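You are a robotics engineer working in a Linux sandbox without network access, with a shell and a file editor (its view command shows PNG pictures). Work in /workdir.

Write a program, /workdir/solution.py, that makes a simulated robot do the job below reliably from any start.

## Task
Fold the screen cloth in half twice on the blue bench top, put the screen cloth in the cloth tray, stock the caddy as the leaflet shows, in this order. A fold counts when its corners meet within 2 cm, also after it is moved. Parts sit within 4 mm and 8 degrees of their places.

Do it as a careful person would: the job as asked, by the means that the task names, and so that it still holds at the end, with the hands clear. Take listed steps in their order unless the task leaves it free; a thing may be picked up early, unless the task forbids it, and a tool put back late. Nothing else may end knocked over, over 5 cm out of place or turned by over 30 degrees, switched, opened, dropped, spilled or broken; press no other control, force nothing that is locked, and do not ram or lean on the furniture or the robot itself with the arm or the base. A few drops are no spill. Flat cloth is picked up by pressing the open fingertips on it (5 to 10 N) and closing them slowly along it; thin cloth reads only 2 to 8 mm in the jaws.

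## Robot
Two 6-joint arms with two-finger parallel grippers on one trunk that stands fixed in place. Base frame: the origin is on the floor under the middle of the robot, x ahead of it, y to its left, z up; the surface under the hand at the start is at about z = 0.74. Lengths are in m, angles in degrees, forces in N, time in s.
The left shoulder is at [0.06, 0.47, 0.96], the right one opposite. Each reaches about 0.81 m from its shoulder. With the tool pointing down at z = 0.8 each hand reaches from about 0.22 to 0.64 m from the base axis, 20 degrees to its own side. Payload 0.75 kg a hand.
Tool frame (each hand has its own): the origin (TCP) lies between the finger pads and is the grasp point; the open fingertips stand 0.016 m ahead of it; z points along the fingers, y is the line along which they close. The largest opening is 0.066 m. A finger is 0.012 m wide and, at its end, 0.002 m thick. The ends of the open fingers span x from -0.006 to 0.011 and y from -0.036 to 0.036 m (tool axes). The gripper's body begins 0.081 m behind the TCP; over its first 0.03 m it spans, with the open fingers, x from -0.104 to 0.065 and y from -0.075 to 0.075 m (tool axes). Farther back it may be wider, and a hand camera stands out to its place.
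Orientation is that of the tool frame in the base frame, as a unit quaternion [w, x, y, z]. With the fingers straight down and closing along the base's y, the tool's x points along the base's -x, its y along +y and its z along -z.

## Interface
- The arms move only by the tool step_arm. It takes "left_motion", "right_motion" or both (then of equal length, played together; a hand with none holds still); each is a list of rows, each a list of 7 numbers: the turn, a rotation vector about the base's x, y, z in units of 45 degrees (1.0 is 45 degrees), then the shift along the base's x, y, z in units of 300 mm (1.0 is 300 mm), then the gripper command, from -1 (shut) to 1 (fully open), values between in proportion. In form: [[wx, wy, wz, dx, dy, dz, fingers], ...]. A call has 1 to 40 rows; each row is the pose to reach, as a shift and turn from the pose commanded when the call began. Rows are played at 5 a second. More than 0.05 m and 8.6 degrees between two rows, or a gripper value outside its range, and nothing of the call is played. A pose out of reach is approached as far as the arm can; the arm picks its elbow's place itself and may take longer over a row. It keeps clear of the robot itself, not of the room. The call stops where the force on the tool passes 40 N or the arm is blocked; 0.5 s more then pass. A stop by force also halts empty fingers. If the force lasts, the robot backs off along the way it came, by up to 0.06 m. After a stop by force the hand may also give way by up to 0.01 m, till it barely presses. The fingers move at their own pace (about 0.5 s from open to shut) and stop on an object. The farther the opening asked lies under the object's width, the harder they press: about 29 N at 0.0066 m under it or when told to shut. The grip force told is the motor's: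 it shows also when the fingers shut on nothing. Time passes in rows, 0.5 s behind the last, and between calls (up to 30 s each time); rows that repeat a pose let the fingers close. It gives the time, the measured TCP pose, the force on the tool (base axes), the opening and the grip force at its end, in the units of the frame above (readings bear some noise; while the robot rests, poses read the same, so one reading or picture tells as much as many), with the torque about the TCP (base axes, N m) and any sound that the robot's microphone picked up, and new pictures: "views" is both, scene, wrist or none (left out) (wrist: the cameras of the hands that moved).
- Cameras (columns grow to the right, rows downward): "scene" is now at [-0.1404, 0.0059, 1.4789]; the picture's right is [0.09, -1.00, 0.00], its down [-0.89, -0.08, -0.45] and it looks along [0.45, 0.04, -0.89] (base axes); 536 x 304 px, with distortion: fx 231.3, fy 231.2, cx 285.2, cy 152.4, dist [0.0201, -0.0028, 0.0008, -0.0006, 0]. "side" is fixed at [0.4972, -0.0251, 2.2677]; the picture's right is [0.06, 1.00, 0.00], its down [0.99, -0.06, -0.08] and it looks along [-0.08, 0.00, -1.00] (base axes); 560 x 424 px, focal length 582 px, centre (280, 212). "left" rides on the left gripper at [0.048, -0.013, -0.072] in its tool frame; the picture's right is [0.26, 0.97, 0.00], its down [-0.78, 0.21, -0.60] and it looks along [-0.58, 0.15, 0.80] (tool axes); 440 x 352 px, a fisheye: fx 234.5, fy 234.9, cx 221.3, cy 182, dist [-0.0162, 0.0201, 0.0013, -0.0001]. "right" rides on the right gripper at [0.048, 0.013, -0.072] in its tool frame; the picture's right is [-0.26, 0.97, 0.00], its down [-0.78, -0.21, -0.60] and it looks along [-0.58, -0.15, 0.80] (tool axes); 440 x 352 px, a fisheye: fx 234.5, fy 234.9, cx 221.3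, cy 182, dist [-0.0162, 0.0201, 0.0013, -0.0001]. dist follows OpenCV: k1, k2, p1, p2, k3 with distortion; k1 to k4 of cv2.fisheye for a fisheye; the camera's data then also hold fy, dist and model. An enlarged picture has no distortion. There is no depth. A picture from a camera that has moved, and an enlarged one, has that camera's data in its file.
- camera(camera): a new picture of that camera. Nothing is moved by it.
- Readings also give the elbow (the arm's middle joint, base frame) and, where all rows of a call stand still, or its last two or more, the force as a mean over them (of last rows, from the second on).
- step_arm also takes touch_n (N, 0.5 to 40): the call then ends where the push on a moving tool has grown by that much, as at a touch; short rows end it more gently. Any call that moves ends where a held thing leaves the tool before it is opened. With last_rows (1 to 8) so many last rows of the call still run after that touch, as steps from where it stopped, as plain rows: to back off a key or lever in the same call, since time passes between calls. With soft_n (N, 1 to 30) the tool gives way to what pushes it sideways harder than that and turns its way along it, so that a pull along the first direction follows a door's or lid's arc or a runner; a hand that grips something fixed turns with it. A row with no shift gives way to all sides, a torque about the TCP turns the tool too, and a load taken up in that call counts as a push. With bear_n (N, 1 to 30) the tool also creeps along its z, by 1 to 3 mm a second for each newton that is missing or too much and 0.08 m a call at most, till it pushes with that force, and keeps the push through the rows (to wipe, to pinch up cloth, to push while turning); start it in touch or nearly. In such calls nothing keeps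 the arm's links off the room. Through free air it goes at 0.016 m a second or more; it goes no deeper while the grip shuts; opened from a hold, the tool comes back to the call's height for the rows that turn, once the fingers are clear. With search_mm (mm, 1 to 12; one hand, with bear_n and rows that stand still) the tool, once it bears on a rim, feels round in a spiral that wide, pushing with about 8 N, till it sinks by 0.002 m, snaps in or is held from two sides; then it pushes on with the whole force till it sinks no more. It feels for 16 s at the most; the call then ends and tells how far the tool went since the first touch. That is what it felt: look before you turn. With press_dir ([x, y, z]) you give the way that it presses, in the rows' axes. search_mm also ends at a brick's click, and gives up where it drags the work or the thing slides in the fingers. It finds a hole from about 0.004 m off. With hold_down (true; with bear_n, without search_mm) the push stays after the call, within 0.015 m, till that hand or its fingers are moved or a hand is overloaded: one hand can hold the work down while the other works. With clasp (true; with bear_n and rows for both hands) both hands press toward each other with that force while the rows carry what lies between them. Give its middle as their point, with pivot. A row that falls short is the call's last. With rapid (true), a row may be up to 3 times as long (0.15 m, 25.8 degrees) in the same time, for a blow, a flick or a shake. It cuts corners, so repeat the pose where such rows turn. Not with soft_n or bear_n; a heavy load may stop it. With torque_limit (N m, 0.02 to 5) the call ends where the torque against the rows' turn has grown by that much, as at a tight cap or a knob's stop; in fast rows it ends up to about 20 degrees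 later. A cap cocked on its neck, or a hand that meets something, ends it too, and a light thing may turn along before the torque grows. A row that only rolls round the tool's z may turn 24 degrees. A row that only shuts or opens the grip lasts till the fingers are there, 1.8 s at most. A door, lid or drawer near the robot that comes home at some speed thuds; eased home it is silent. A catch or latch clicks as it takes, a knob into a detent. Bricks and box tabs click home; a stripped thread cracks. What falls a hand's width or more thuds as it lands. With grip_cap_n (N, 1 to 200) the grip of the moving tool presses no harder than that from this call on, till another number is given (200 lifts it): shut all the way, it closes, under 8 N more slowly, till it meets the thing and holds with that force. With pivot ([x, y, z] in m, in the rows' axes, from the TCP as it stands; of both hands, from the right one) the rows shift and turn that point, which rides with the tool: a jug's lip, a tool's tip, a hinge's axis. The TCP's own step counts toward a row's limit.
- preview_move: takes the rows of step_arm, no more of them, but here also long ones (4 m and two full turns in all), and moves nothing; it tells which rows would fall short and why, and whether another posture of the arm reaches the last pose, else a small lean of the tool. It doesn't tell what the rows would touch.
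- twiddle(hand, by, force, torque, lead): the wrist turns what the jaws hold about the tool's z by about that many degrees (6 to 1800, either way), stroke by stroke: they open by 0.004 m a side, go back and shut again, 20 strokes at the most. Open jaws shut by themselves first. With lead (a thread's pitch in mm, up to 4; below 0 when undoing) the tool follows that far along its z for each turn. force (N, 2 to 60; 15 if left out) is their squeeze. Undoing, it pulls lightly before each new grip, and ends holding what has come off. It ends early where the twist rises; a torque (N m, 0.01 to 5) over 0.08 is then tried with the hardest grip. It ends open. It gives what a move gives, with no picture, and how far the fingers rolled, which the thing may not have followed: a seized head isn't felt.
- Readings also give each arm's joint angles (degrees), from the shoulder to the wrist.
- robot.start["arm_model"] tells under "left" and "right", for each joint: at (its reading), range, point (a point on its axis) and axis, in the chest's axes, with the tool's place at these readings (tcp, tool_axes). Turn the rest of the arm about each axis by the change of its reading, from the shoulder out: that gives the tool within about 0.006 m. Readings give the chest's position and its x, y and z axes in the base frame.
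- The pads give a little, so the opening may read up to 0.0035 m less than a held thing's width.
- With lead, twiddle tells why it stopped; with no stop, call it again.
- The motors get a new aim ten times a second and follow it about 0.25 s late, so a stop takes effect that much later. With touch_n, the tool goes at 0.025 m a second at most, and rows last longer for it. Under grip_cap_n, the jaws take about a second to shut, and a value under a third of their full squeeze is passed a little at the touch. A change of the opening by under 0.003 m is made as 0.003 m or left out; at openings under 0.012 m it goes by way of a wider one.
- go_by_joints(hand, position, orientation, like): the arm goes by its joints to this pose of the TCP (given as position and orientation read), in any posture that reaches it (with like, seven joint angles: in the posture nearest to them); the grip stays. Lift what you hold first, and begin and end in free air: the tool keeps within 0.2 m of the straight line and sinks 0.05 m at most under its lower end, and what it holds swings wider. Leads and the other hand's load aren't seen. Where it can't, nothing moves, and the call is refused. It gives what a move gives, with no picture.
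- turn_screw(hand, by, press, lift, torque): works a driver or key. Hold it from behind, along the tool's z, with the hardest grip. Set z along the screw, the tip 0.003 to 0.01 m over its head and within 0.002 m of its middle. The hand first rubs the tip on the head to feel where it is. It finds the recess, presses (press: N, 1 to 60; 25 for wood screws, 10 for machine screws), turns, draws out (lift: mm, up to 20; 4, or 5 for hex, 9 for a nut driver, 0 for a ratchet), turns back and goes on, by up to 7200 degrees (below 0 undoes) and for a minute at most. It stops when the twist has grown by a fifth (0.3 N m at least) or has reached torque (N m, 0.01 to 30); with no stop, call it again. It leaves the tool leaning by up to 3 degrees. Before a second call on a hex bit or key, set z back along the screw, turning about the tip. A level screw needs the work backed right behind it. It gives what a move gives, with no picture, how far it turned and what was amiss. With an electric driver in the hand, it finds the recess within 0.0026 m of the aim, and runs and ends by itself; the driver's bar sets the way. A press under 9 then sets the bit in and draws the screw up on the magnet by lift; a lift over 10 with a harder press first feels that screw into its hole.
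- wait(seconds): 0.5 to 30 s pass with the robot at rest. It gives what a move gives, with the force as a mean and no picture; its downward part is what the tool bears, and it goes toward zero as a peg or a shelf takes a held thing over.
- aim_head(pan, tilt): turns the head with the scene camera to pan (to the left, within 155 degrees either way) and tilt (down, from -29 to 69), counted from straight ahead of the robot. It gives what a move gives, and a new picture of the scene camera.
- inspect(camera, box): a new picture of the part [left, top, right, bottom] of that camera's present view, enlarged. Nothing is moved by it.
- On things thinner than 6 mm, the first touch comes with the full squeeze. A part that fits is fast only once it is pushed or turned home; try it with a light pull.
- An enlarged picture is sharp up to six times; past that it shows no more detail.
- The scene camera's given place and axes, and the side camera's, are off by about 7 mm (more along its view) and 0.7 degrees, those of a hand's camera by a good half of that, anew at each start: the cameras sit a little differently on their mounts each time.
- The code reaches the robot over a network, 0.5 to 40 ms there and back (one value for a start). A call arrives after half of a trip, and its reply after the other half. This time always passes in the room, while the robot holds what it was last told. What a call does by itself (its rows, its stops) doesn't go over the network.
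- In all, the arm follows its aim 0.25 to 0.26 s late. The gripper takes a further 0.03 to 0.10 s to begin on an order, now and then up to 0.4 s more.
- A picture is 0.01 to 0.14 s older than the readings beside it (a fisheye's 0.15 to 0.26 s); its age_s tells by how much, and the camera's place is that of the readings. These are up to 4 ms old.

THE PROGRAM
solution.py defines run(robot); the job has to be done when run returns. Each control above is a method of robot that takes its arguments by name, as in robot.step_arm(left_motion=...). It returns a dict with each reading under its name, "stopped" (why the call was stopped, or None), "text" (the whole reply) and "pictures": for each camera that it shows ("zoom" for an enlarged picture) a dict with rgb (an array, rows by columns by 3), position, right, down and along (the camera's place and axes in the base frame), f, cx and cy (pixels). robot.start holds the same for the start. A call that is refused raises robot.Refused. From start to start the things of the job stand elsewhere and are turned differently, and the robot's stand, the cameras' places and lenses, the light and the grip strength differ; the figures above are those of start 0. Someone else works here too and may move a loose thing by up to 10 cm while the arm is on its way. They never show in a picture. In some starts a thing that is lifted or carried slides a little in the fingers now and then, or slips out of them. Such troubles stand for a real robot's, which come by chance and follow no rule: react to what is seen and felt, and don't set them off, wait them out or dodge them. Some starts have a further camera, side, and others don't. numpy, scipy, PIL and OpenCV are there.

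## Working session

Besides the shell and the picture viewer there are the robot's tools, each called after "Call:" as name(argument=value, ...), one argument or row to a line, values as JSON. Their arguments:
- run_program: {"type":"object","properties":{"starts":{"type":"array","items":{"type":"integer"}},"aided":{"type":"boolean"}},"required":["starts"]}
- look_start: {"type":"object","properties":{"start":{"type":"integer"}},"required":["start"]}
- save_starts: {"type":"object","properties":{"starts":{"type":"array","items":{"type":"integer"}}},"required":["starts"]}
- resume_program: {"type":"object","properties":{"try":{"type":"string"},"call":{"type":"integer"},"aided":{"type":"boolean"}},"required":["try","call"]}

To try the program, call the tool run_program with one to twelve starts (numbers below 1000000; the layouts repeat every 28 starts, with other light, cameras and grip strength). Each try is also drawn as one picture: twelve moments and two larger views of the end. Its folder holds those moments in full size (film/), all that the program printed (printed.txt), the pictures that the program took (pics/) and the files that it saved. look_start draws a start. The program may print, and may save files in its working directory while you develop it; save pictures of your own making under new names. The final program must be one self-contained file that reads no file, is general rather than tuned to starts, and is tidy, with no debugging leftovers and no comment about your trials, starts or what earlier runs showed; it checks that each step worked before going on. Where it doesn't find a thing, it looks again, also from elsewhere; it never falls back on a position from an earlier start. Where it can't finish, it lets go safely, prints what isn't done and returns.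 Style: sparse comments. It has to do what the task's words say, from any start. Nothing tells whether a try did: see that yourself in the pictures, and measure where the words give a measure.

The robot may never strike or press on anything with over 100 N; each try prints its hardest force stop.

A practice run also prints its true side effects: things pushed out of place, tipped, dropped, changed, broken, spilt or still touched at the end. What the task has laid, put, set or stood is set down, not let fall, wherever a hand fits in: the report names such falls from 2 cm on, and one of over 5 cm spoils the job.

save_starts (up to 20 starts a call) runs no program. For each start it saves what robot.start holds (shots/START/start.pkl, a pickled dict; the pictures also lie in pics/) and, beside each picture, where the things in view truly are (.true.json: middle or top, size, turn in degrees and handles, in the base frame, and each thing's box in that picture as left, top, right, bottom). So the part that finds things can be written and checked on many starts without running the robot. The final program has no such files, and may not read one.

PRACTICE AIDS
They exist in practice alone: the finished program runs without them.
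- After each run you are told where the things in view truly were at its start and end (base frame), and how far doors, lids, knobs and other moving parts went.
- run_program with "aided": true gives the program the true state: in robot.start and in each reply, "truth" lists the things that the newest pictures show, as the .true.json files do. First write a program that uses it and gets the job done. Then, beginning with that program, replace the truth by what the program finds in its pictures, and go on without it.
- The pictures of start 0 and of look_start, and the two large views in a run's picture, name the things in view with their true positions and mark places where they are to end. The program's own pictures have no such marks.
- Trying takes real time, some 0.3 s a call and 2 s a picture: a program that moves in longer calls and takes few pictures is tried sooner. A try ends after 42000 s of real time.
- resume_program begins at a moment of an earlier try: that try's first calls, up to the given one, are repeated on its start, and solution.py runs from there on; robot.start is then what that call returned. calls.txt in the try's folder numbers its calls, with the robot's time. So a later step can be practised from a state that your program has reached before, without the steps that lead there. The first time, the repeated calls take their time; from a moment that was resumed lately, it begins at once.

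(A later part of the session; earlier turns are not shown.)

```bash
cd /workdir && sed -n 620,1200p solution.py
```

```text
                far = norm(sides[k] - corner)
                near = sides[k][far <= max(0.07, far.min() + 0.06, np.sort(far)[5])].astype(np.float32)
                dx, dy, x, y = cv2.fitLine(near, cv2.DIST_L1, 0, 1e-4, 1e-3)[:, 0]
                lines.append(([-dy, dx], dx * y - dy * x))
            corner = np.linalg.lstsq(*map(np.array, zip(*lines)), rcond=None)[0]
        corners.append(corner)
    return np.array(corners, float)


# Log red over green, log blue over green, log brightness over the bench's; then their spreads.
SHADES = {"bench": (-0.41, 0.33, -0.1, 0.11, 0.1, 0.45), "black": (0.0, 0.03, -0.9, 0.08, 0.08, 0.33),
          "grey": (-0.04, 0.06, -0.35, 0.08, 0.08, 0.45), "white": (-0.02, 0.0, 0.25, 0.08, 0.07, 0.42),
          "teal": (-1.05, 0.05, -0.2, 0.3, 0.1, 0.6), "green": (-0.76, -0.42, -0.4, 0.2, 0.2, 0.6),
          "orange": (0.6, -0.85, 0.1, 0.13, 0.25, 0.6), "pink": (0.38, 0.18, 0.1, 0.13, 0.09, 0.55),
          "purple": (0.32, 0.7, -0.2, 0.17, 0.17, 0.6), "red": (0.95, 0.1, -0.1, 0.25, 0.14, 0.6)}
BENCH_TONE = np.array([-0.39, 0.325, 0])
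CADDY_TOP = BENCH + 0.0288
HOLE_FLOOR = BENCH + 0.005
RING = 0.0045


def unhidden(view):
    """The pixels that neither the robot's plate nor the fingers cover."""
    grid = np.stack(np.meshgrid(*[np.arange(4, n + 4, 8) for n in view.size]), -1)
    behind = view.ground(grid, TRUNK.top)[..., 0] if view.p[2] > TRUNK.top else np.ones(grid.shape[:2])
    mask = (cv2.resize(behind, None, fx=8, fy=8)[:view.size[1], :view.size[0]] > TRUNK.half[0] + 0.005).astype(np.uint8)
    if view.owner != "scene":
        p, R = view.tool
        for side in (-1, 1):
            points = finger_points(side, view.gap)
            for level in np.arange(TIP, -0.04, -0.0113):
                pixels = view.pixel(p + points[np.abs(points[:, 2] - level + 0.006) < 0.008] @ R.T)
                cv2.fillConvexPoly(mask, cv2.convexHull(np.clip(pixels, -4000, 4000).astype(np.int32)), 0)
    return grown(mask, -2).astype(np.float32)


def likeness(view, shade):
    """How well each pixel shows a shade, from 0 to 1; "any" tells which pixels count.

    The bench is the colour standard, and it tints what lies in shadow.
    """
    if not view.likeness:
        r, g, b = np.moveaxis(np.log(blur(view.rgb, 0.6) + 12), -1, 0)
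        seen = np.stack([r - g, b - g, np.maximum(np.maximum(r, g), b)], -1)
        bench = (np.abs(seen[..., :2] - BENCH_TONE[:2]) < 0.2).all(-1)
        seen -= np.median(seen[bench], axis=0) - BENCH_TONE if bench.mean() > 0.03 else [0, 0, np.log(135)]
        view.likeness["any"] = unhidden(view)
        for name, s in SHADES.items():
            off = seen - s[:3]
            if name != "bench":
                tint = np.clip(off @ BENCH_TONE / (BENCH_TONE @ BENCH_TONE), 0, np.clip(0.15 - 0.5 * off[..., 2], 0, 0.4))
                off -= tint[..., None] * BENCH_TONE
            far = ((off / s[3:]) ** 2).sum(-1)
            view.likeness[name] = np.exp(-far ** 1.5 / 6).astype(np.float32) * view.likeness["any"]
    return view.likeness[shade]


def facing(eye, axis):
    """Axes of a round thing: toward the eye, sideways, along it."""
    side = unit(np.cross(axis, eye))
    return np.stack([np.cross(side, axis), side, np.broadcast_to(axis, side.shape)], -2)


class Part:
    """A round thing: its hole in the caddy, where it is held, and its outline as height, radius, shade; all in mm."""

    def __init__(self, name, hole, hold, *outline):
        self.name, self.hole, self.hold, self.shade = name, np.array(hole) / 1000, hold / 1000, outline[0][2]
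        self.levels, self.radii = np.array([point[:2] for point in outline]).T / 1000
        self.shades = [point[2] for point in outline]
        self.height, self.radius = self.levels[-1], self.radii[0]
        self.ring = self.radius + 0.0015 + RING / 2
        self.bands = []
        for k in range(1, len(outline)):
            if k == 1 or self.shades[k] != self.shades[k - 1]:
                self.bands.append((self.shades[k], []))
            (r0, r1), (z0, z1) = self.radii[k - 1:k + 1], self.levels[k - 1:k + 1]
            count = int(np.hypot(r1 - r0, z1 - z0) / 0.014) + 1
            for share in (np.arange(count) + 0.5) / count:
                r, z = r0 + (r1 - r0) * share, z0 + (z1 - z0) * share
                for c, s in toward(np.array([-52, 0, 52] + [130, -130] * int(r1 == 0))):
                    self.bands[-1][1].append((r * c, r * s, z, (z1 - z0) * c * r / count, (r0 - r1) * r / count))
        for side in (-1, 1):
            self.bands.append(("bench", [(0, side * (self.radius + 0.005), z, 1e-4, 5e-5) for z in np.linspace(0.1, 0.9, 4) * self.height]))
        self.bands.append(("bench", [(self.radius + 0.006, 0, 0, 1e-4, 1e-4), (-max(self.radii[-2], 0.01) - 0.006, 0, self.height, 1e-4, 1e-4)]))

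    def width(self, z):
        return 2 * np.interp(z, self.levels, self.radii)

    def evidence(self, views, feet, axis=UP):
        """How well the pictures bear out that the part is there, from 0 to 1; every band has to fit."""
        eyes = [unit(view.p - feet - axis * self.height / 2) for view in views]
        frames = [facing(eye, axis) for eye in eyes]
        total = weights = 0
        for shade, marks in self.bands:
            marks, fit, seen, area = np.array(marks), 0, 0, 1e-9
            for view, eye, frame in zip(views, eyes, frames):
                pixels = view.pixel(feet[..., None, :] + marks[:, :3] @ frame)
                shown = np.maximum((frame[..., ::2, :] * eye[..., None, :]).sum(-1) @ marks[:, 3:].T, 0)
                fit = fit + (sample(likeness(view, shade), pixels) * shown).sum(-1)
                seen = seen + (sample(likeness(view, "any"), pixels) * shown).sum(-1)
                area = area + shown.sum(-1)
            least = 0.25 if shade == "bench" else 0.04
            total = total + np.sqrt(area) * np.log(least + (1 - least) * (fit + 0.02 * area) / (seen + 0.1 * area))
            weights = weights + np.sqrt(area)
        return np.exp(total / weights)

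    def edges(self, eye, foot, axis):
        """The visible edges: points from the foot, ways out of the shade and along the edge, and the shades."""
        frame = facing(eye - foot, axis)
        eye = frame @ (eye - foot)
        found, hidden_below = [], 2
        for k in range(1, len(self.levels)):
            (r0, r1), (z0, z1), shade = self.radii[k - 1:k + 1], self.levels[k - 1:k + 1], self.shades[k]
            hidden = (r0 + (r1 - r0) / (z1 - z0 + 1e-6) * (eye[2] - z0)) / eye[0]
            if z1 - z0 > 0.005 and abs(hidden) < 0.8:
                for z in np.arange(z0 + 0.002, z1, 0.004):
                    for c, s in toward(np.degrees(np.arccos(hidden)) * np.array([-1, 1])):
                        found.append((shade, [c * self.width(z) / 2, s * self.width(z) / 2, z], [c, s, 0], [(r1 - r0) * c, (r1 - r0) * s, z1 - z0]))
            for c, s in toward(np.arange(0, 360, 7.5 if k == 1 else 15)) if r0 > 0.006 else ():
                if c > hidden + max(0.35, 0.004 / eye[0]) and (c < hidden_below or shade != self.shades[k - 1]):
                    found.append((shade, [r0 * c, r0 * s, z0], unit([(r0 - r1) * c, (r0 - r1) * s, z0 - z1]), [-s, c, 0]))
            hidden_below = hidden
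        shades, *vectors = map(np.array, zip(*found))
        sight = vectors[0][:, None] + (eye - vectors[0])[:, None] * np.linspace(0.02, 0.6, 30)[:, None]
        free = ((norm(sight[..., :2]) > self.width(sight[..., 2]) / 2 - 0.0005) | (sight[..., 2] > self.height)).all(1)
        return *(v[free] @ frame for v in vectors), shades[free]

    def opening(self, play):
        return self.width(self.hold - 0.008) + play

    def solids(self, foot):
        """The standing part as a stack of cylinders."""
        steps = [k for k in range(len(self.levels) - 1) if self.radii[k] > self.radii[k + 1:].max() + 0.0015]
        return [Solid(foot, foot[2] + (self.levels[k] + self.levels[k + 1]) / 2, radius=self.radii[k:].max()) for k in steps]


# In the leaflet's order.
PARTS = [
    Part("screen spray", (-28.9, 31), 66, (0, 16, "teal"), (43, 16, "teal"), (66, 16, "white"), (78.5, 16, "teal"),
         (81.5, 11, "teal"), (93, 11, "white"), (93, 7, "white"), (108, 7, "white"), (108, 0, "white")),
    Part("solvent bottle", (-88.2, 31), 58, (0, 19, "white"), (38.5, 19, "white"), (61, 19, "black"), (69, 19, "white"),
         (80, 10, "white"), (92.5, 10, "black"), (92.5, 5, "black"), (106, 2, "black"), (106, 0, "black")),
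    Part("air blower", (86.65, 31), 46, (0, 22, "orange"), (44, 22, "orange"), (55, 19.2, "orange"), (64, 13, "orange"),
         (69, 7.5, "orange"), (108, 2, "black"), (108, 0, "black")),
    Part("finger cot tube", (25.4, 31), 58, (0, 14.5, "grey"), (32, 14.5, "grey"), (54.6, 14.5, "white"), (60, 14.5, "grey"),
         (70, 15, "black"), (70, 0, "black")),
    Part("sticker tub", (86.65, -34.5), 50, (0, 17.5, "pink"), (49.4, 17.5, "pink"), (58, 18, "white"), (58, 0, "white")),
    Part("inspection torch", (25.4, -34.5), 78, (0, 11.5, "purple"), (64.5, 11.5, "purple"), (72, 14, "purple"), (84, 14, "black"),
         (84, 11, "black"), (84, 0, "grey")),
    Part("lens brush", (-28.9, -34.5), 47, (0, 10.5, "red"), (49.6, 10.5, "red"), (52, 7.5, "red"), (62, 6.5, "any"),
         (80, 9, "black"), (80, 0, "black")),
    Part("swab tube", (-88.2, -34.5), 72, (0, 13, "green"), (41, 13, "green"), (64, 13, "white"), (74, 13, "green"),
         (86, 13.5, "white"), (86, 0, "white"))]


def climb(score, start, steps, rounds=3):
    """The best place near a start, by grids that get finer."""
    grid = np.stack(np.meshgrid(*[np.arange(-2, 3)] * len(steps)), -1).reshape(-1, len(steps))
    for k in range(rounds):
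        places = start + grid * steps / 2 ** k
        scores = score(places)
        start = places[scores.argmax()]
    return start, scores.max()


def find_standing(part, views, low, high, solids=()):
    """The likeliest foot of a standing part between two corners and beside some solids, and how sure that is."""
    def score(xy):
        return part.evidence(views, at(xy, BENCH))
    places = block([*low, BENCH], [*high, BENCH], 0.005)
    for solid in solids:
        places = places[solid.distance(places + 0.02 * UP) > 0.005]
    best = places[np.argsort(-score(places))[:5], :2]
    xy, sure = max((climb(score, xy, [0.003] * 2) for xy in best), key=lambda found: found[1])
    return at(xy, BENCH), sure


def fit_edges(view, place, freedoms, outs, alongs, shades, reaches):
    """Moves a model, place(change), till its edges lie on the picture's; a change of 1 is a likely one."""
    change, tones = np.zeros(freedoms), np.log(blur(view.rgb, 0.8) + 30)
    for reach in reaches:
        points = place(change)
        pixels, scale = view.pixel(points), view.f[0] / norm(points - view.p).mean()
        normals = left_of(unit(view.pixel(points + 0.001 * unit(alongs)) - pixels))
        normals *= np.sign((normals * (view.pixel(points + 0.001 * outs) - pixels)).sum(1))[:, None]
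        steps, half = np.arange(-reach * scale - 0.5, reach * scale + 0.6, 0.25), max(1.5, 0.0008 * scale)
        line = pixels[:, None] + normals[:, None] * steps[:, None]

        def drop(image, by):
            return sample(image, line - by * normals[:, None]) - sample(image, line + by * normals[:, None])
        fits = sum(drop(likeness(view, shade), half) * (shades == shade)[:, None] for shade in set(shades))
        response = np.sqrt(np.maximum(fits, 0)) * norm(drop(tones, 0.7)) * (sample(likeness(view, "any"), line + half * normals[:, None]) > 0.9)
        best = response.argmax(1)
        good = (fits[np.arange(len(best)), best] > 0.15) & (response.max(1) > 0.03) & (best > 0) & (best < len(steps) - 1)
        found, noise = line[np.arange(len(best)), best], max(0.4, 0.15 * reach * scale)

        def miss(x):
            d = ((view.pixel(place(x)) - found) * normals).sum(1)[good] / noise
            return np.r_[0.5 * np.sign(d) * np.sqrt(np.log1p(d * d)), x]
        change = least_squares(miss, change, method="lm").x
    return change, good & (np.abs(((view.pixel(place(change)) - found) * normals).sum(1)) < 2 * noise)


def fit_part(part, view, foot, axis, ways, turns, reaches, above=-1.0, shape=np.eye(3)):
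    """The part's foot and axis by its edges, and the share of them found; it may shift along ways and turn about its hold."""
    points, *others = part.edges(view.p, foot, axis)
    points, outs, alongs, shades = (column[points @ axis > above] for column in (points @ shape, *others))
    ways, turns, hold = np.reshape(ways, (-1, 3)), np.reshape(turns, (-1, 3)), axis * part.hold

    def place(change, points=points):
        return foot + hold + change[:len(ways)] @ ways + (points - hold) @ turn(change[len(ways):] @ turns).T
    change, found = fit_edges(view, place, len(ways) + len(turns), outs, alongs, shades, reaches)
    foot, top = place(change, np.array([[0, 0, 0], axis]))
    return foot, top - foot, found.mean()


def fit_caddy(view, caddy, reaches):
    """The middles of the holes by the edges of their rings, and the share of each ring found."""
    holes = at(caddy[:2] + spun([part.hole for part in PARTS], caddy[2]), CADDY_TOP)
    ways, middle = at(toward(np.arange(0, 360, 15)), 0), holes.mean(0)
    rows = [(hole + way * (part.ring + side * RING / 2), side * way, np.cross(UP, way), part.shade)
            for hole, part in zip(holes, PARTS) for way in ways for side in (-1, 1)]
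    points, outs, alongs, shades = map(np.array, zip(*rows))

    def place(change, points=points):
        return middle + change[:3] * [0.006, 0.006, 0.003] + (points - middle) @ turn(change[3:] * np.radians([0.8, 0.8, 3])).T
    change, found = fit_edges(view, place, 6, outs, alongs, shades, reaches)
    return place(change, holes), found.reshape(len(PARTS), -1).mean(1)


def plan_view(image, view, low, high, z, step):
    """A picture redrawn on a level, rows along x and columns along y."""
    xy = np.stack(np.meshgrid(*[np.arange(a, b, step) for a, b in zip(low, high)], indexing="ij"), -1)
    return sample(image, view.pixel(at(xy, z))), xy


def find_caddy(views, low, high, step=0.002):
    """The caddy's middle and angle by its coloured rings, and how sure that is."""
    offsets = np.arange(-17, 18) * step
    distance, rings = np.hypot(*np.meshgrid(offsets, offsets)), []
    for part in PARTS:
        plans, xy = zip(*[plan_view(likeness(view, part.shade), view, low, high, CADDY_TOP, step) for view in views])
        on, off = np.abs(distance - part.ring) < 0.002, np.abs(np.abs(distance - part.ring) - 0.006) < 0.002
        rings.append(blur(np.maximum(cv2.filter2D(np.mean(plans, axis=0), -1, on / on.sum() - off / off.sum()), 0), 0.8))

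    def score(places):
        return np.mean([sample(ring, ((places[:, :2] + spun(part.hole, places[:, 2]) - low) / step)[:, ::-1])
                        for part, ring in zip(PARTS, rings)], axis=0)
    angles = np.arange(0, 360, 1.5)
    places = np.vstack([np.c_[xy[0].reshape(-1, 2)[ring.argmax()] - spun(part.hole, angles), angles] for part, ring in zip(PARTS, rings)])
< truncated lines 252-287 >
...w, z], [*high, z], 9)


def around(xy, half):
    return area(xy - half, xy + half)


def go(rig, paths, gaps=None, **options):
    if not rig.move(paths, gaps, **options):
        raise Failed("an arm was held up on its way")


def park(rig, *hands):
    paths = {}
    for hand in hands:
        pose = rig.pose(hand)
        paths[hand] = [raised(pose, max(0, BENCH + 0.21 - pose[2])), PARK[hand]]
    go(rig, paths, pace=0.04)


def find_tray(view, step=0.002):
    pale = sum(likeness(view, shade) for shade in ("white", "grey")) + yellow(view.rgb)
    plan, _ = plan_view(pale.astype(np.float32), view, *LEFT_SIDE, TRAY_TOP - 0.008, step)
    for outline in cv2.findContours(grown(grown(plan > 0.3, 2), -2).astype(np.uint8), cv2.RETR_EXTERNAL, cv2.CHAIN_APPROX_SIMPLE)[0]:
        middle, sides, angle = cv2.minAreaRect(outline)
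        if (np.abs(np.array(sides) * step - TRAY_SIDE - 0.012) < 0.022).all() and cv2.contourArea(outline) > 0.88 * np.prod(sides):
            return Frame(LEFT_SIDE[0] + np.array(middle[::-1]) * step, (45 - angle) % 90 - 45)
    return None


def find_edge(view):
    """From which x on the bench top is seen."""
    plan, xy = plan_view(likeness(view, "bench"), view, (0.17, LEFT_SIDE[0, 1]), (0.4, 0.55), BENCH, 0.002)
    return xy[((plan > 0.2).mean(1) > 0.3).argmax(), 0, 0]


def caddy_at(place):
    return Solid(place[:2], CADDY_TOP, (0.24, 0.125), angle=place[2])


class Backdrop:
    """The large things at the back of the bench, which lean away from their outline in a scene picture."""

    def __init__(self, view):
        free = likeness(view, "bench") + yellow(view.rgb)
        plan, xy = plan_view(free.astype(np.float32), view, (0.56, -0.2), (0.8, 0.2), BENCH, 0.004)
        self.outline = cKDTree(np.vstack([xy[grown(grown(plan < 0.1, -8), 8)], [9, 9]]))

    def distance(self, points):
        return self.outline.query(points[..., :2], distance_upper_bound=0.1)[0] + 0.5 * (points[..., 2] - BENCH) - 0.006


class Bench:
    """Where the things were last seen; parts holds the feet of those that stand on the bench."""

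    def __init__(self, rig):
        self.rig, self.parts, self.seated, self.caddy, self.tray, self.edge = rig, {}, [], None, None, None
        self.caddy_drawn = False

    def hole(self, part):
        return at(self.caddy[:2] + spun(part.hole, self.caddy[2]), HOLE_FLOOR)

    def solids(self, but=()):
        tray = Solid(self.tray.origin, TRAY_TOP, (TRAY_SIDE, TRAY_SIDE), angle=self.tray.angle)
        feet = [(part, foot) for part, foot in self.parts.items() if part not in but] + [(part, self.hole(part)) for part in self.seated]
        return [TRUNK, caddy_at(self.caddy), tray] + [solid for part, foot in feet for solid in part.solids(foot)]

    def see_tray(self):
        for pan in (0, 25):
            self.rig.aim_head(pan, 50)
            view = self.rig.zoom(area(*LEFT_SIDE))
            self.tray, self.edge = find_tray(view), find_edge(view)
            if self.tray is not None:
                return self.rig.aim_head(0, 50)
        raise Failed("the cloth tray is not to be seen")

    def survey(self, held=None):
        """Finds the caddy and the standing parts, from more sides as long as one is missing."""
        park(self.rig, "right")
        self.rig.aim_head(0, 50)
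        views, wanted = [self.rig.zoom(area(*RIGHT_SIDE, BENCH + 0.04))], [part for part in PARTS if part not in self.seated + [held]]
        for pose in LOOKOUTS:
            go(self.rig, {"right": pose}, rest=2, pace=0.04)
            views.append(self.rig.wrist("right"))
            self.caddy, sure = find_caddy(views, *RIGHT_SIDE)
            found = {part: find_standing(part, views, *RIGHT_SIDE, self.solids(PARTS)) for part in wanted}
            self.parts = {part: foot for part, (foot, evidence) in found.items() if evidence > 0.4}
            if sure > 0.1 - 0.008 * len(self.seated) and len(self.parts) == len(wanted):
                return

    def is_disturbed(self, view):
        """Whether a hand camera sees a standing part away from its place."""
        found = [(find_standing(part, [view], foot[:2] - 0.11, foot[:2] + 0.11, self.solids([part])), foot) for part, foot in self.parts.items()]
        return any(sure > 0.6 and norm(now - foot) > 0.03 for (now, sure), foot in found)


def see_cloth(rig):
    """An enlarged picture of the cloth."""
    for pan in (0, 20, -20):
        rig.aim_head(pan, 50)
        whole = rig.scene()
        plan, xy = plan_view(yellow(whole.rgb).astype(np.float32), whole, (0.17, -0.4), (0.8, 0.75), BENCH, 0.005)
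        points = xy[largest(plan > 0.5)]
        if len(points) > 400:
            return rig.zoom(area(points.min(0) - 0.04, points.max(0) + 0.04))
    raise Failed("the screen cloth is not to be seen")


def corners_in(rig, view):
    """The spread cloth's corners: far left, near left, near right, far right."""
    corners = quad_corners(*rim_on_bench(rig.calibration.place(view), *cloth_rim(view)))
    if corners is None:
        raise Failed("the screen cloth does not lie spread out")
    return corners


def see_packet(rig, expected):
    """The frame at the folded cloth's middle: the expected one, unless the cloth is seen to lie elsewhere."""
    view = see_cloth(rig)
    pixels = np.argwhere(largest(yellow(blur(view.rgb, 1))))[::3, ::-1]
    middle, sides, angle = cv2.minAreaRect(np.float32(view.ground(pixels, BENCH + 0.008)))
    if max(sides) > CLOTH_SIDE / 2 + 0.055:
        raise Failed("the cloth does not lie folded in four")
    if norm(expected.local(middle)) < 0.022:
        return expected
    return Frame(middle, expected.angle + (angle - expected.angle + 45) % 90 - 45)


def has_moved(rig, before, now):
    """Whether the cloth's rim, as far as it is seen now, has left its place."""
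    (known, known_normals), (points, normals) = (rim_on_bench(rig.calibration.place(view), *cloth_rim(view)) for view in (before, now))
    return len(points) > 40 and np.mean(cKDTree(np.c_[known, 0.02 * known_normals]).query(np.c_[points, 0.02 * normals])[0] > 0.008) > 0.3


def calibrate(rig, hand, side):
    """Ties a hand to the scene camera by looking at the cloth from four sides."""
    arm = rig.arms[hand]
    for _ in range(3):
        scene, views = see_cloth(rig), []
        middle = corners_in(rig, scene).mean(0)
        for back, aside, z, twist, tilt, roll in ((0.01, 0.19, 0.92, -10, 0, 0), (0.12, 0.16, 0.99, -25, 10, 8),
                                                  (0.13, 0.1, 0.91, 30, 0, -8), (0.19, -0.04, 0.96, -15, 12, 0)):
            out = np.array([max(0.27, middle[0] - back), middle[1] + side * aside]) - arm.shoulder[:2]
            xy = arm.shoulder[:2] + unit(out) * min(norm(out), 0.55)
            go(rig, {hand: np.r_[xy, z, bearing(middle - xy) + side * twist, tilt, side * roll]}, rest=2, pace=0.04)
            views.append(rig.wrist(hand))
        park(rig, hand)
        tips = find_tips(views)
        if tips is not None and not has_moved(rig, scene, rig.zoom(around(middle, 0.25))):
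            rig.calibration.add_tips(views[-1], *tips)
            if sum(match_rim(rig, view, scene) for view in views) >= 3:
                return
    raise Failed(f"the {hand} hand's camera does not agree with the head's")


TRAVEL = BENCH + 0.148
GRIP = 20
PAD_GIVE = 0.0048
TILTS, HEADINGS = np.meshgrid(np.arange(-15, 46, 5.0), np.arange(-160, 161, 10.0), indexing="ij")


def holding(part, foot, heading, tilt):
    return np.r_[foot + UP * part.hold - axes([0, 0, 0, heading, tilt, 0])[:, 0] * PAD_X, heading, tilt, 0]


def postures(bench, part, foot, play):
    """For each tilt, the best pose for holding a standing part, and its merit: its clearance, less tolls."""
    arm = bench.rig.arms["right"]
    angles = np.c_[arm.outward(foot) + HEADINGS.ravel(), -TILTS.ravel()]
    R = Rotation.from_euler("ZY", angles, degrees=True).as_matrix() * [-1, 1, -1]
    tcp = foot + UP * part.hold - R[..., 0] * PAD_X
    points = tcp[:, None] + hand_points("right", part.opening(play)) @ R.transpose(0, 2, 1)
    room = np.full(len(R), 0.012)
    for solid in bench.solids([part]) + [Solid((0, 0), BENCH, (9, 9)), Solid(arm.shoulder, 1.1, radius=0.1)]:
        if solid.distance(at(foot, BENCH)) < 0.16:
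            room = np.minimum(room, solid.distance(points).min(1))
    toll = np.zeros(len(R))
    for lift in (0, 0.11):
        wrist = tcp + UP * lift - R[..., 2] * arm.hand_length - arm.shoulder
        out = unit(wrist[:, :2])
        droop = np.arctan2(wrist[:, 2], norm(wrist[:, :2])) - np.arccos(np.minimum(norm(wrist) / 0.605, 1))
        forward = (R[:, :2, 2] * out).sum(1)
        straight, bent_up = forward * np.cos(droop) + R[:, 2, 2] * np.sin(droop), R[:, 2, 2] * np.cos(droop) - forward * np.sin(droop)
        toll = np.max([toll, norm(wrist) - Arm.REACH + 0.004, 0.17 - norm(wrist[:, :2]), 0.3 * (straight - 0.94), 0.1 * (bent_up + 0.1)], axis=0)
    merit = (room - 2 * toll).reshape(TILTS.shape) - 3e-6 * TILTS ** 2 - 1.2e-7 * HEADINGS ** 2
    return [holding(part, foot, arm.outward(foot) + HEADINGS[0, k], tilt) for k, tilt in zip(merit.argmax(1), TILTS[:, 0])], merit.max(1)


def travel(rig, goal, height, gaps=None):
    """Leads the right hand straight up to a height, and along it till it is over a pose."""
    go(rig, {"right": [raised(pose, max(0, height - pose[2])) for pose in (rig.pose("right"), goal)]}, gaps, rest=2)


def release(rig, gap):
    rig.grip({"right": gap}, rows=2, rest=1, grip_cap_n=200)
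    pose = rig.pose("right")
    go(rig, {"right": raised(pose, max(0.005, TRAVEL - pose[2]))}, pace=0.015, rest=2)


def free_spot(bench, part, near, needed=None):
    """A place to stand a part, near a point and clear of the needed points."""
    spots = block([max(bench.edge + 0.04, 0.27), -0.56, BENCH], [0.58, -0.05, BENCH], 0.015)
    room = [solid.distance(spots) for solid in bench.solids([part])] + [np.full(len(spots), 0.07)]
    if needed is not None:
        room.append(cKDTree(needed[needed[:, 2] < BENCH + part.height + 0.02, :2]).query(spots[:, :2])[0] - 0.01)
    return spots[(np.min(room, axis=0) - 0.03 * norm(spots - near)).argmax()]


class Errand:
    """Taking a part somewhere with the right hand; once it is held, foot and axis place it in the tool's frame."""

    def __init__(self, bench, part):
        self.rig, self.bench, self.part = bench.rig, bench, part
        self.foot = self.axis = self.row = None
        self.rows_tried, self.suspicious = [], True

    def holds(self):
        return self.foot is not None and self.rig.gap("right") > 0.6 * self.part.opening(0)

    def look(self):
        if not self.holds():
            raise Failed(f"the {self.part.name} slipped out of the hand")
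        return self.rig.wrist("right")

    def pick(self, goal):
        rig, part = self.rig, self.part
        if part not in self.bench.parts:
            raise Failed(f"the {part.name} is not to be seen standing")
        near = self.bench.parts[part]
        (poses, here), (_, there) = postures(self.bench, part, near, 0.018), postures(self.bench, part, goal, 0.008)
        tried = sum(0.005 * (np.abs(np.arange(len(here)) - row) < 2) for row in self.rows_tried)
        self.row = (np.minimum(here, there) + 0.3 * (here + there) - tried).argmax()
        self.rows_tried.append(self.row)
        pose = poses[self.row]
        travel(rig, pose, TRAVEL, {"right": part.opening(0.018)})
        view = rig.wrist("right")
        starts = [find_standing(part, [view], near[:2] - 0.02, near[:2] + 0.02)[0], *near + at(block([-0.005] * 2 + [0], [0.005] * 2 + [0], 0.005), 0)]
        foot, share = max((fit_standing(part, view, start) for start in starts), key=lambda fit: fit[1])
        foot = at(foot, BENCH)
        if share < 0.15 or part.evidence([view], foot) < 0.35:
            raise Failed(f"the {part.name} does not stay in its place")
        if self.suspicious and self.bench.is_disturbed(view):
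            self.suspicious = False
            raise Failed(f"the things round the {part.name} do not stay in place")
        pose = holding(part, foot, *pose[3:5])
        go(rig, {"right": [raised(pose, TRAVEL - pose[2] - 0.008), pose]}, pace=0.014)
        foot, share = fit_standing(part, rig.wrist("right"), foot)
        pose = holding(part, foot, *pose[3:5])
        if share < 0.2:
            raise Failed(f"the {part.name} is not between the fingers")
        if norm(pose[:3] - rig.pose("right")[:3]) > 0.002:
            go(rig, {"right": pose}, pace=0.004)
        pose = rig.pose("right")
        self.foot, self.axis = (foot - pose[:3]) @ axes(pose) * [1, 0, 1], unit(axes(pose)[2] * [1, 0, 1])
        rig.grip({"right": 0.0}, rows=3, rest=2, grip_cap_n=GRIP)
        del self.bench.parts[part]

    def seen(self, view, slide=0.0, swing=0.0, above=-1.0):
        """The held part's foot and axis by its edges, and the share of them found; the search may begin slid and swung."""
        p, R = view.tool
        axis = turn([0, np.radians(swing), 0]) @ self.axis
        foot = self.foot + self.axis * self.part.hold - axis * (self.part.hold + slide)
        width = self.part.width(self.part.hold)
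        squeezed = R * [1, (view.gap + 0.001) / width if view.gap < width - PAD_GIVE else 1, 1] @ R.T
        foot, axis, share = fit_part(self.part, view, p + R @ foot, R @ axis, R.T * [[0.002], [0.001], [0.0015]],
                                     R.T[:2] * np.radians([[1.0], [2.0]]), (0.004, 0.002, 0.0012), above, squeezed)
        return (foot - p) @ R, axis @ R, share

    def has_slid(self, view):
        foot = self.seen(view, above=0.02)[0]
        return norm(foot - self.foot) > 0.003

    def bring(self, goal):
        """Carries the part over a point and sees how it sits in the hand; gives the pose to leave it in, and the picture."""
        poses, merits = postures(self.bench, self.part, goal, 0.008)
        if merits[self.row] < -0.006:
            raise Failed(f"there is no room to leave the {self.part.name}")
        travel(self.rig, poses[self.row], BENCH + 0.125 + self.part.hold)
        view = self.look()
        fits = [self.seen(view, slide, swing) for slide in (0, 0.005, 0.01) for swing in (0, -6, 6)]
        best = max(fits, key=lambda fit: fit[2] + 0.1 * (fit is fits[0]))
        self.foot, self.axis, _ = best
        return poses[self.row], view

    def upright(self, foot, like):
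        """The pose, near another, in which the held part stands upright on a point."""
        R = axes(like)
        lean = np.cross(R @ self.axis, UP)
        R = turn(lean * np.clip(2 - np.radians(3) / (norm(lean) + 1e-9), 0, 1)) @ R
        return pose_of(foot - R @ self.foot, R)

    def see_hole(self, view, reaches):
        """The middle of the part's ring; None if the caddy is not in its place."""
        holes, shares = fit_caddy(view, self.bench.caddy, reaches)
        if np.sort(shares)[-2] < 0.2 and shares[PARTS.index(self.part)] < 0.45:
```

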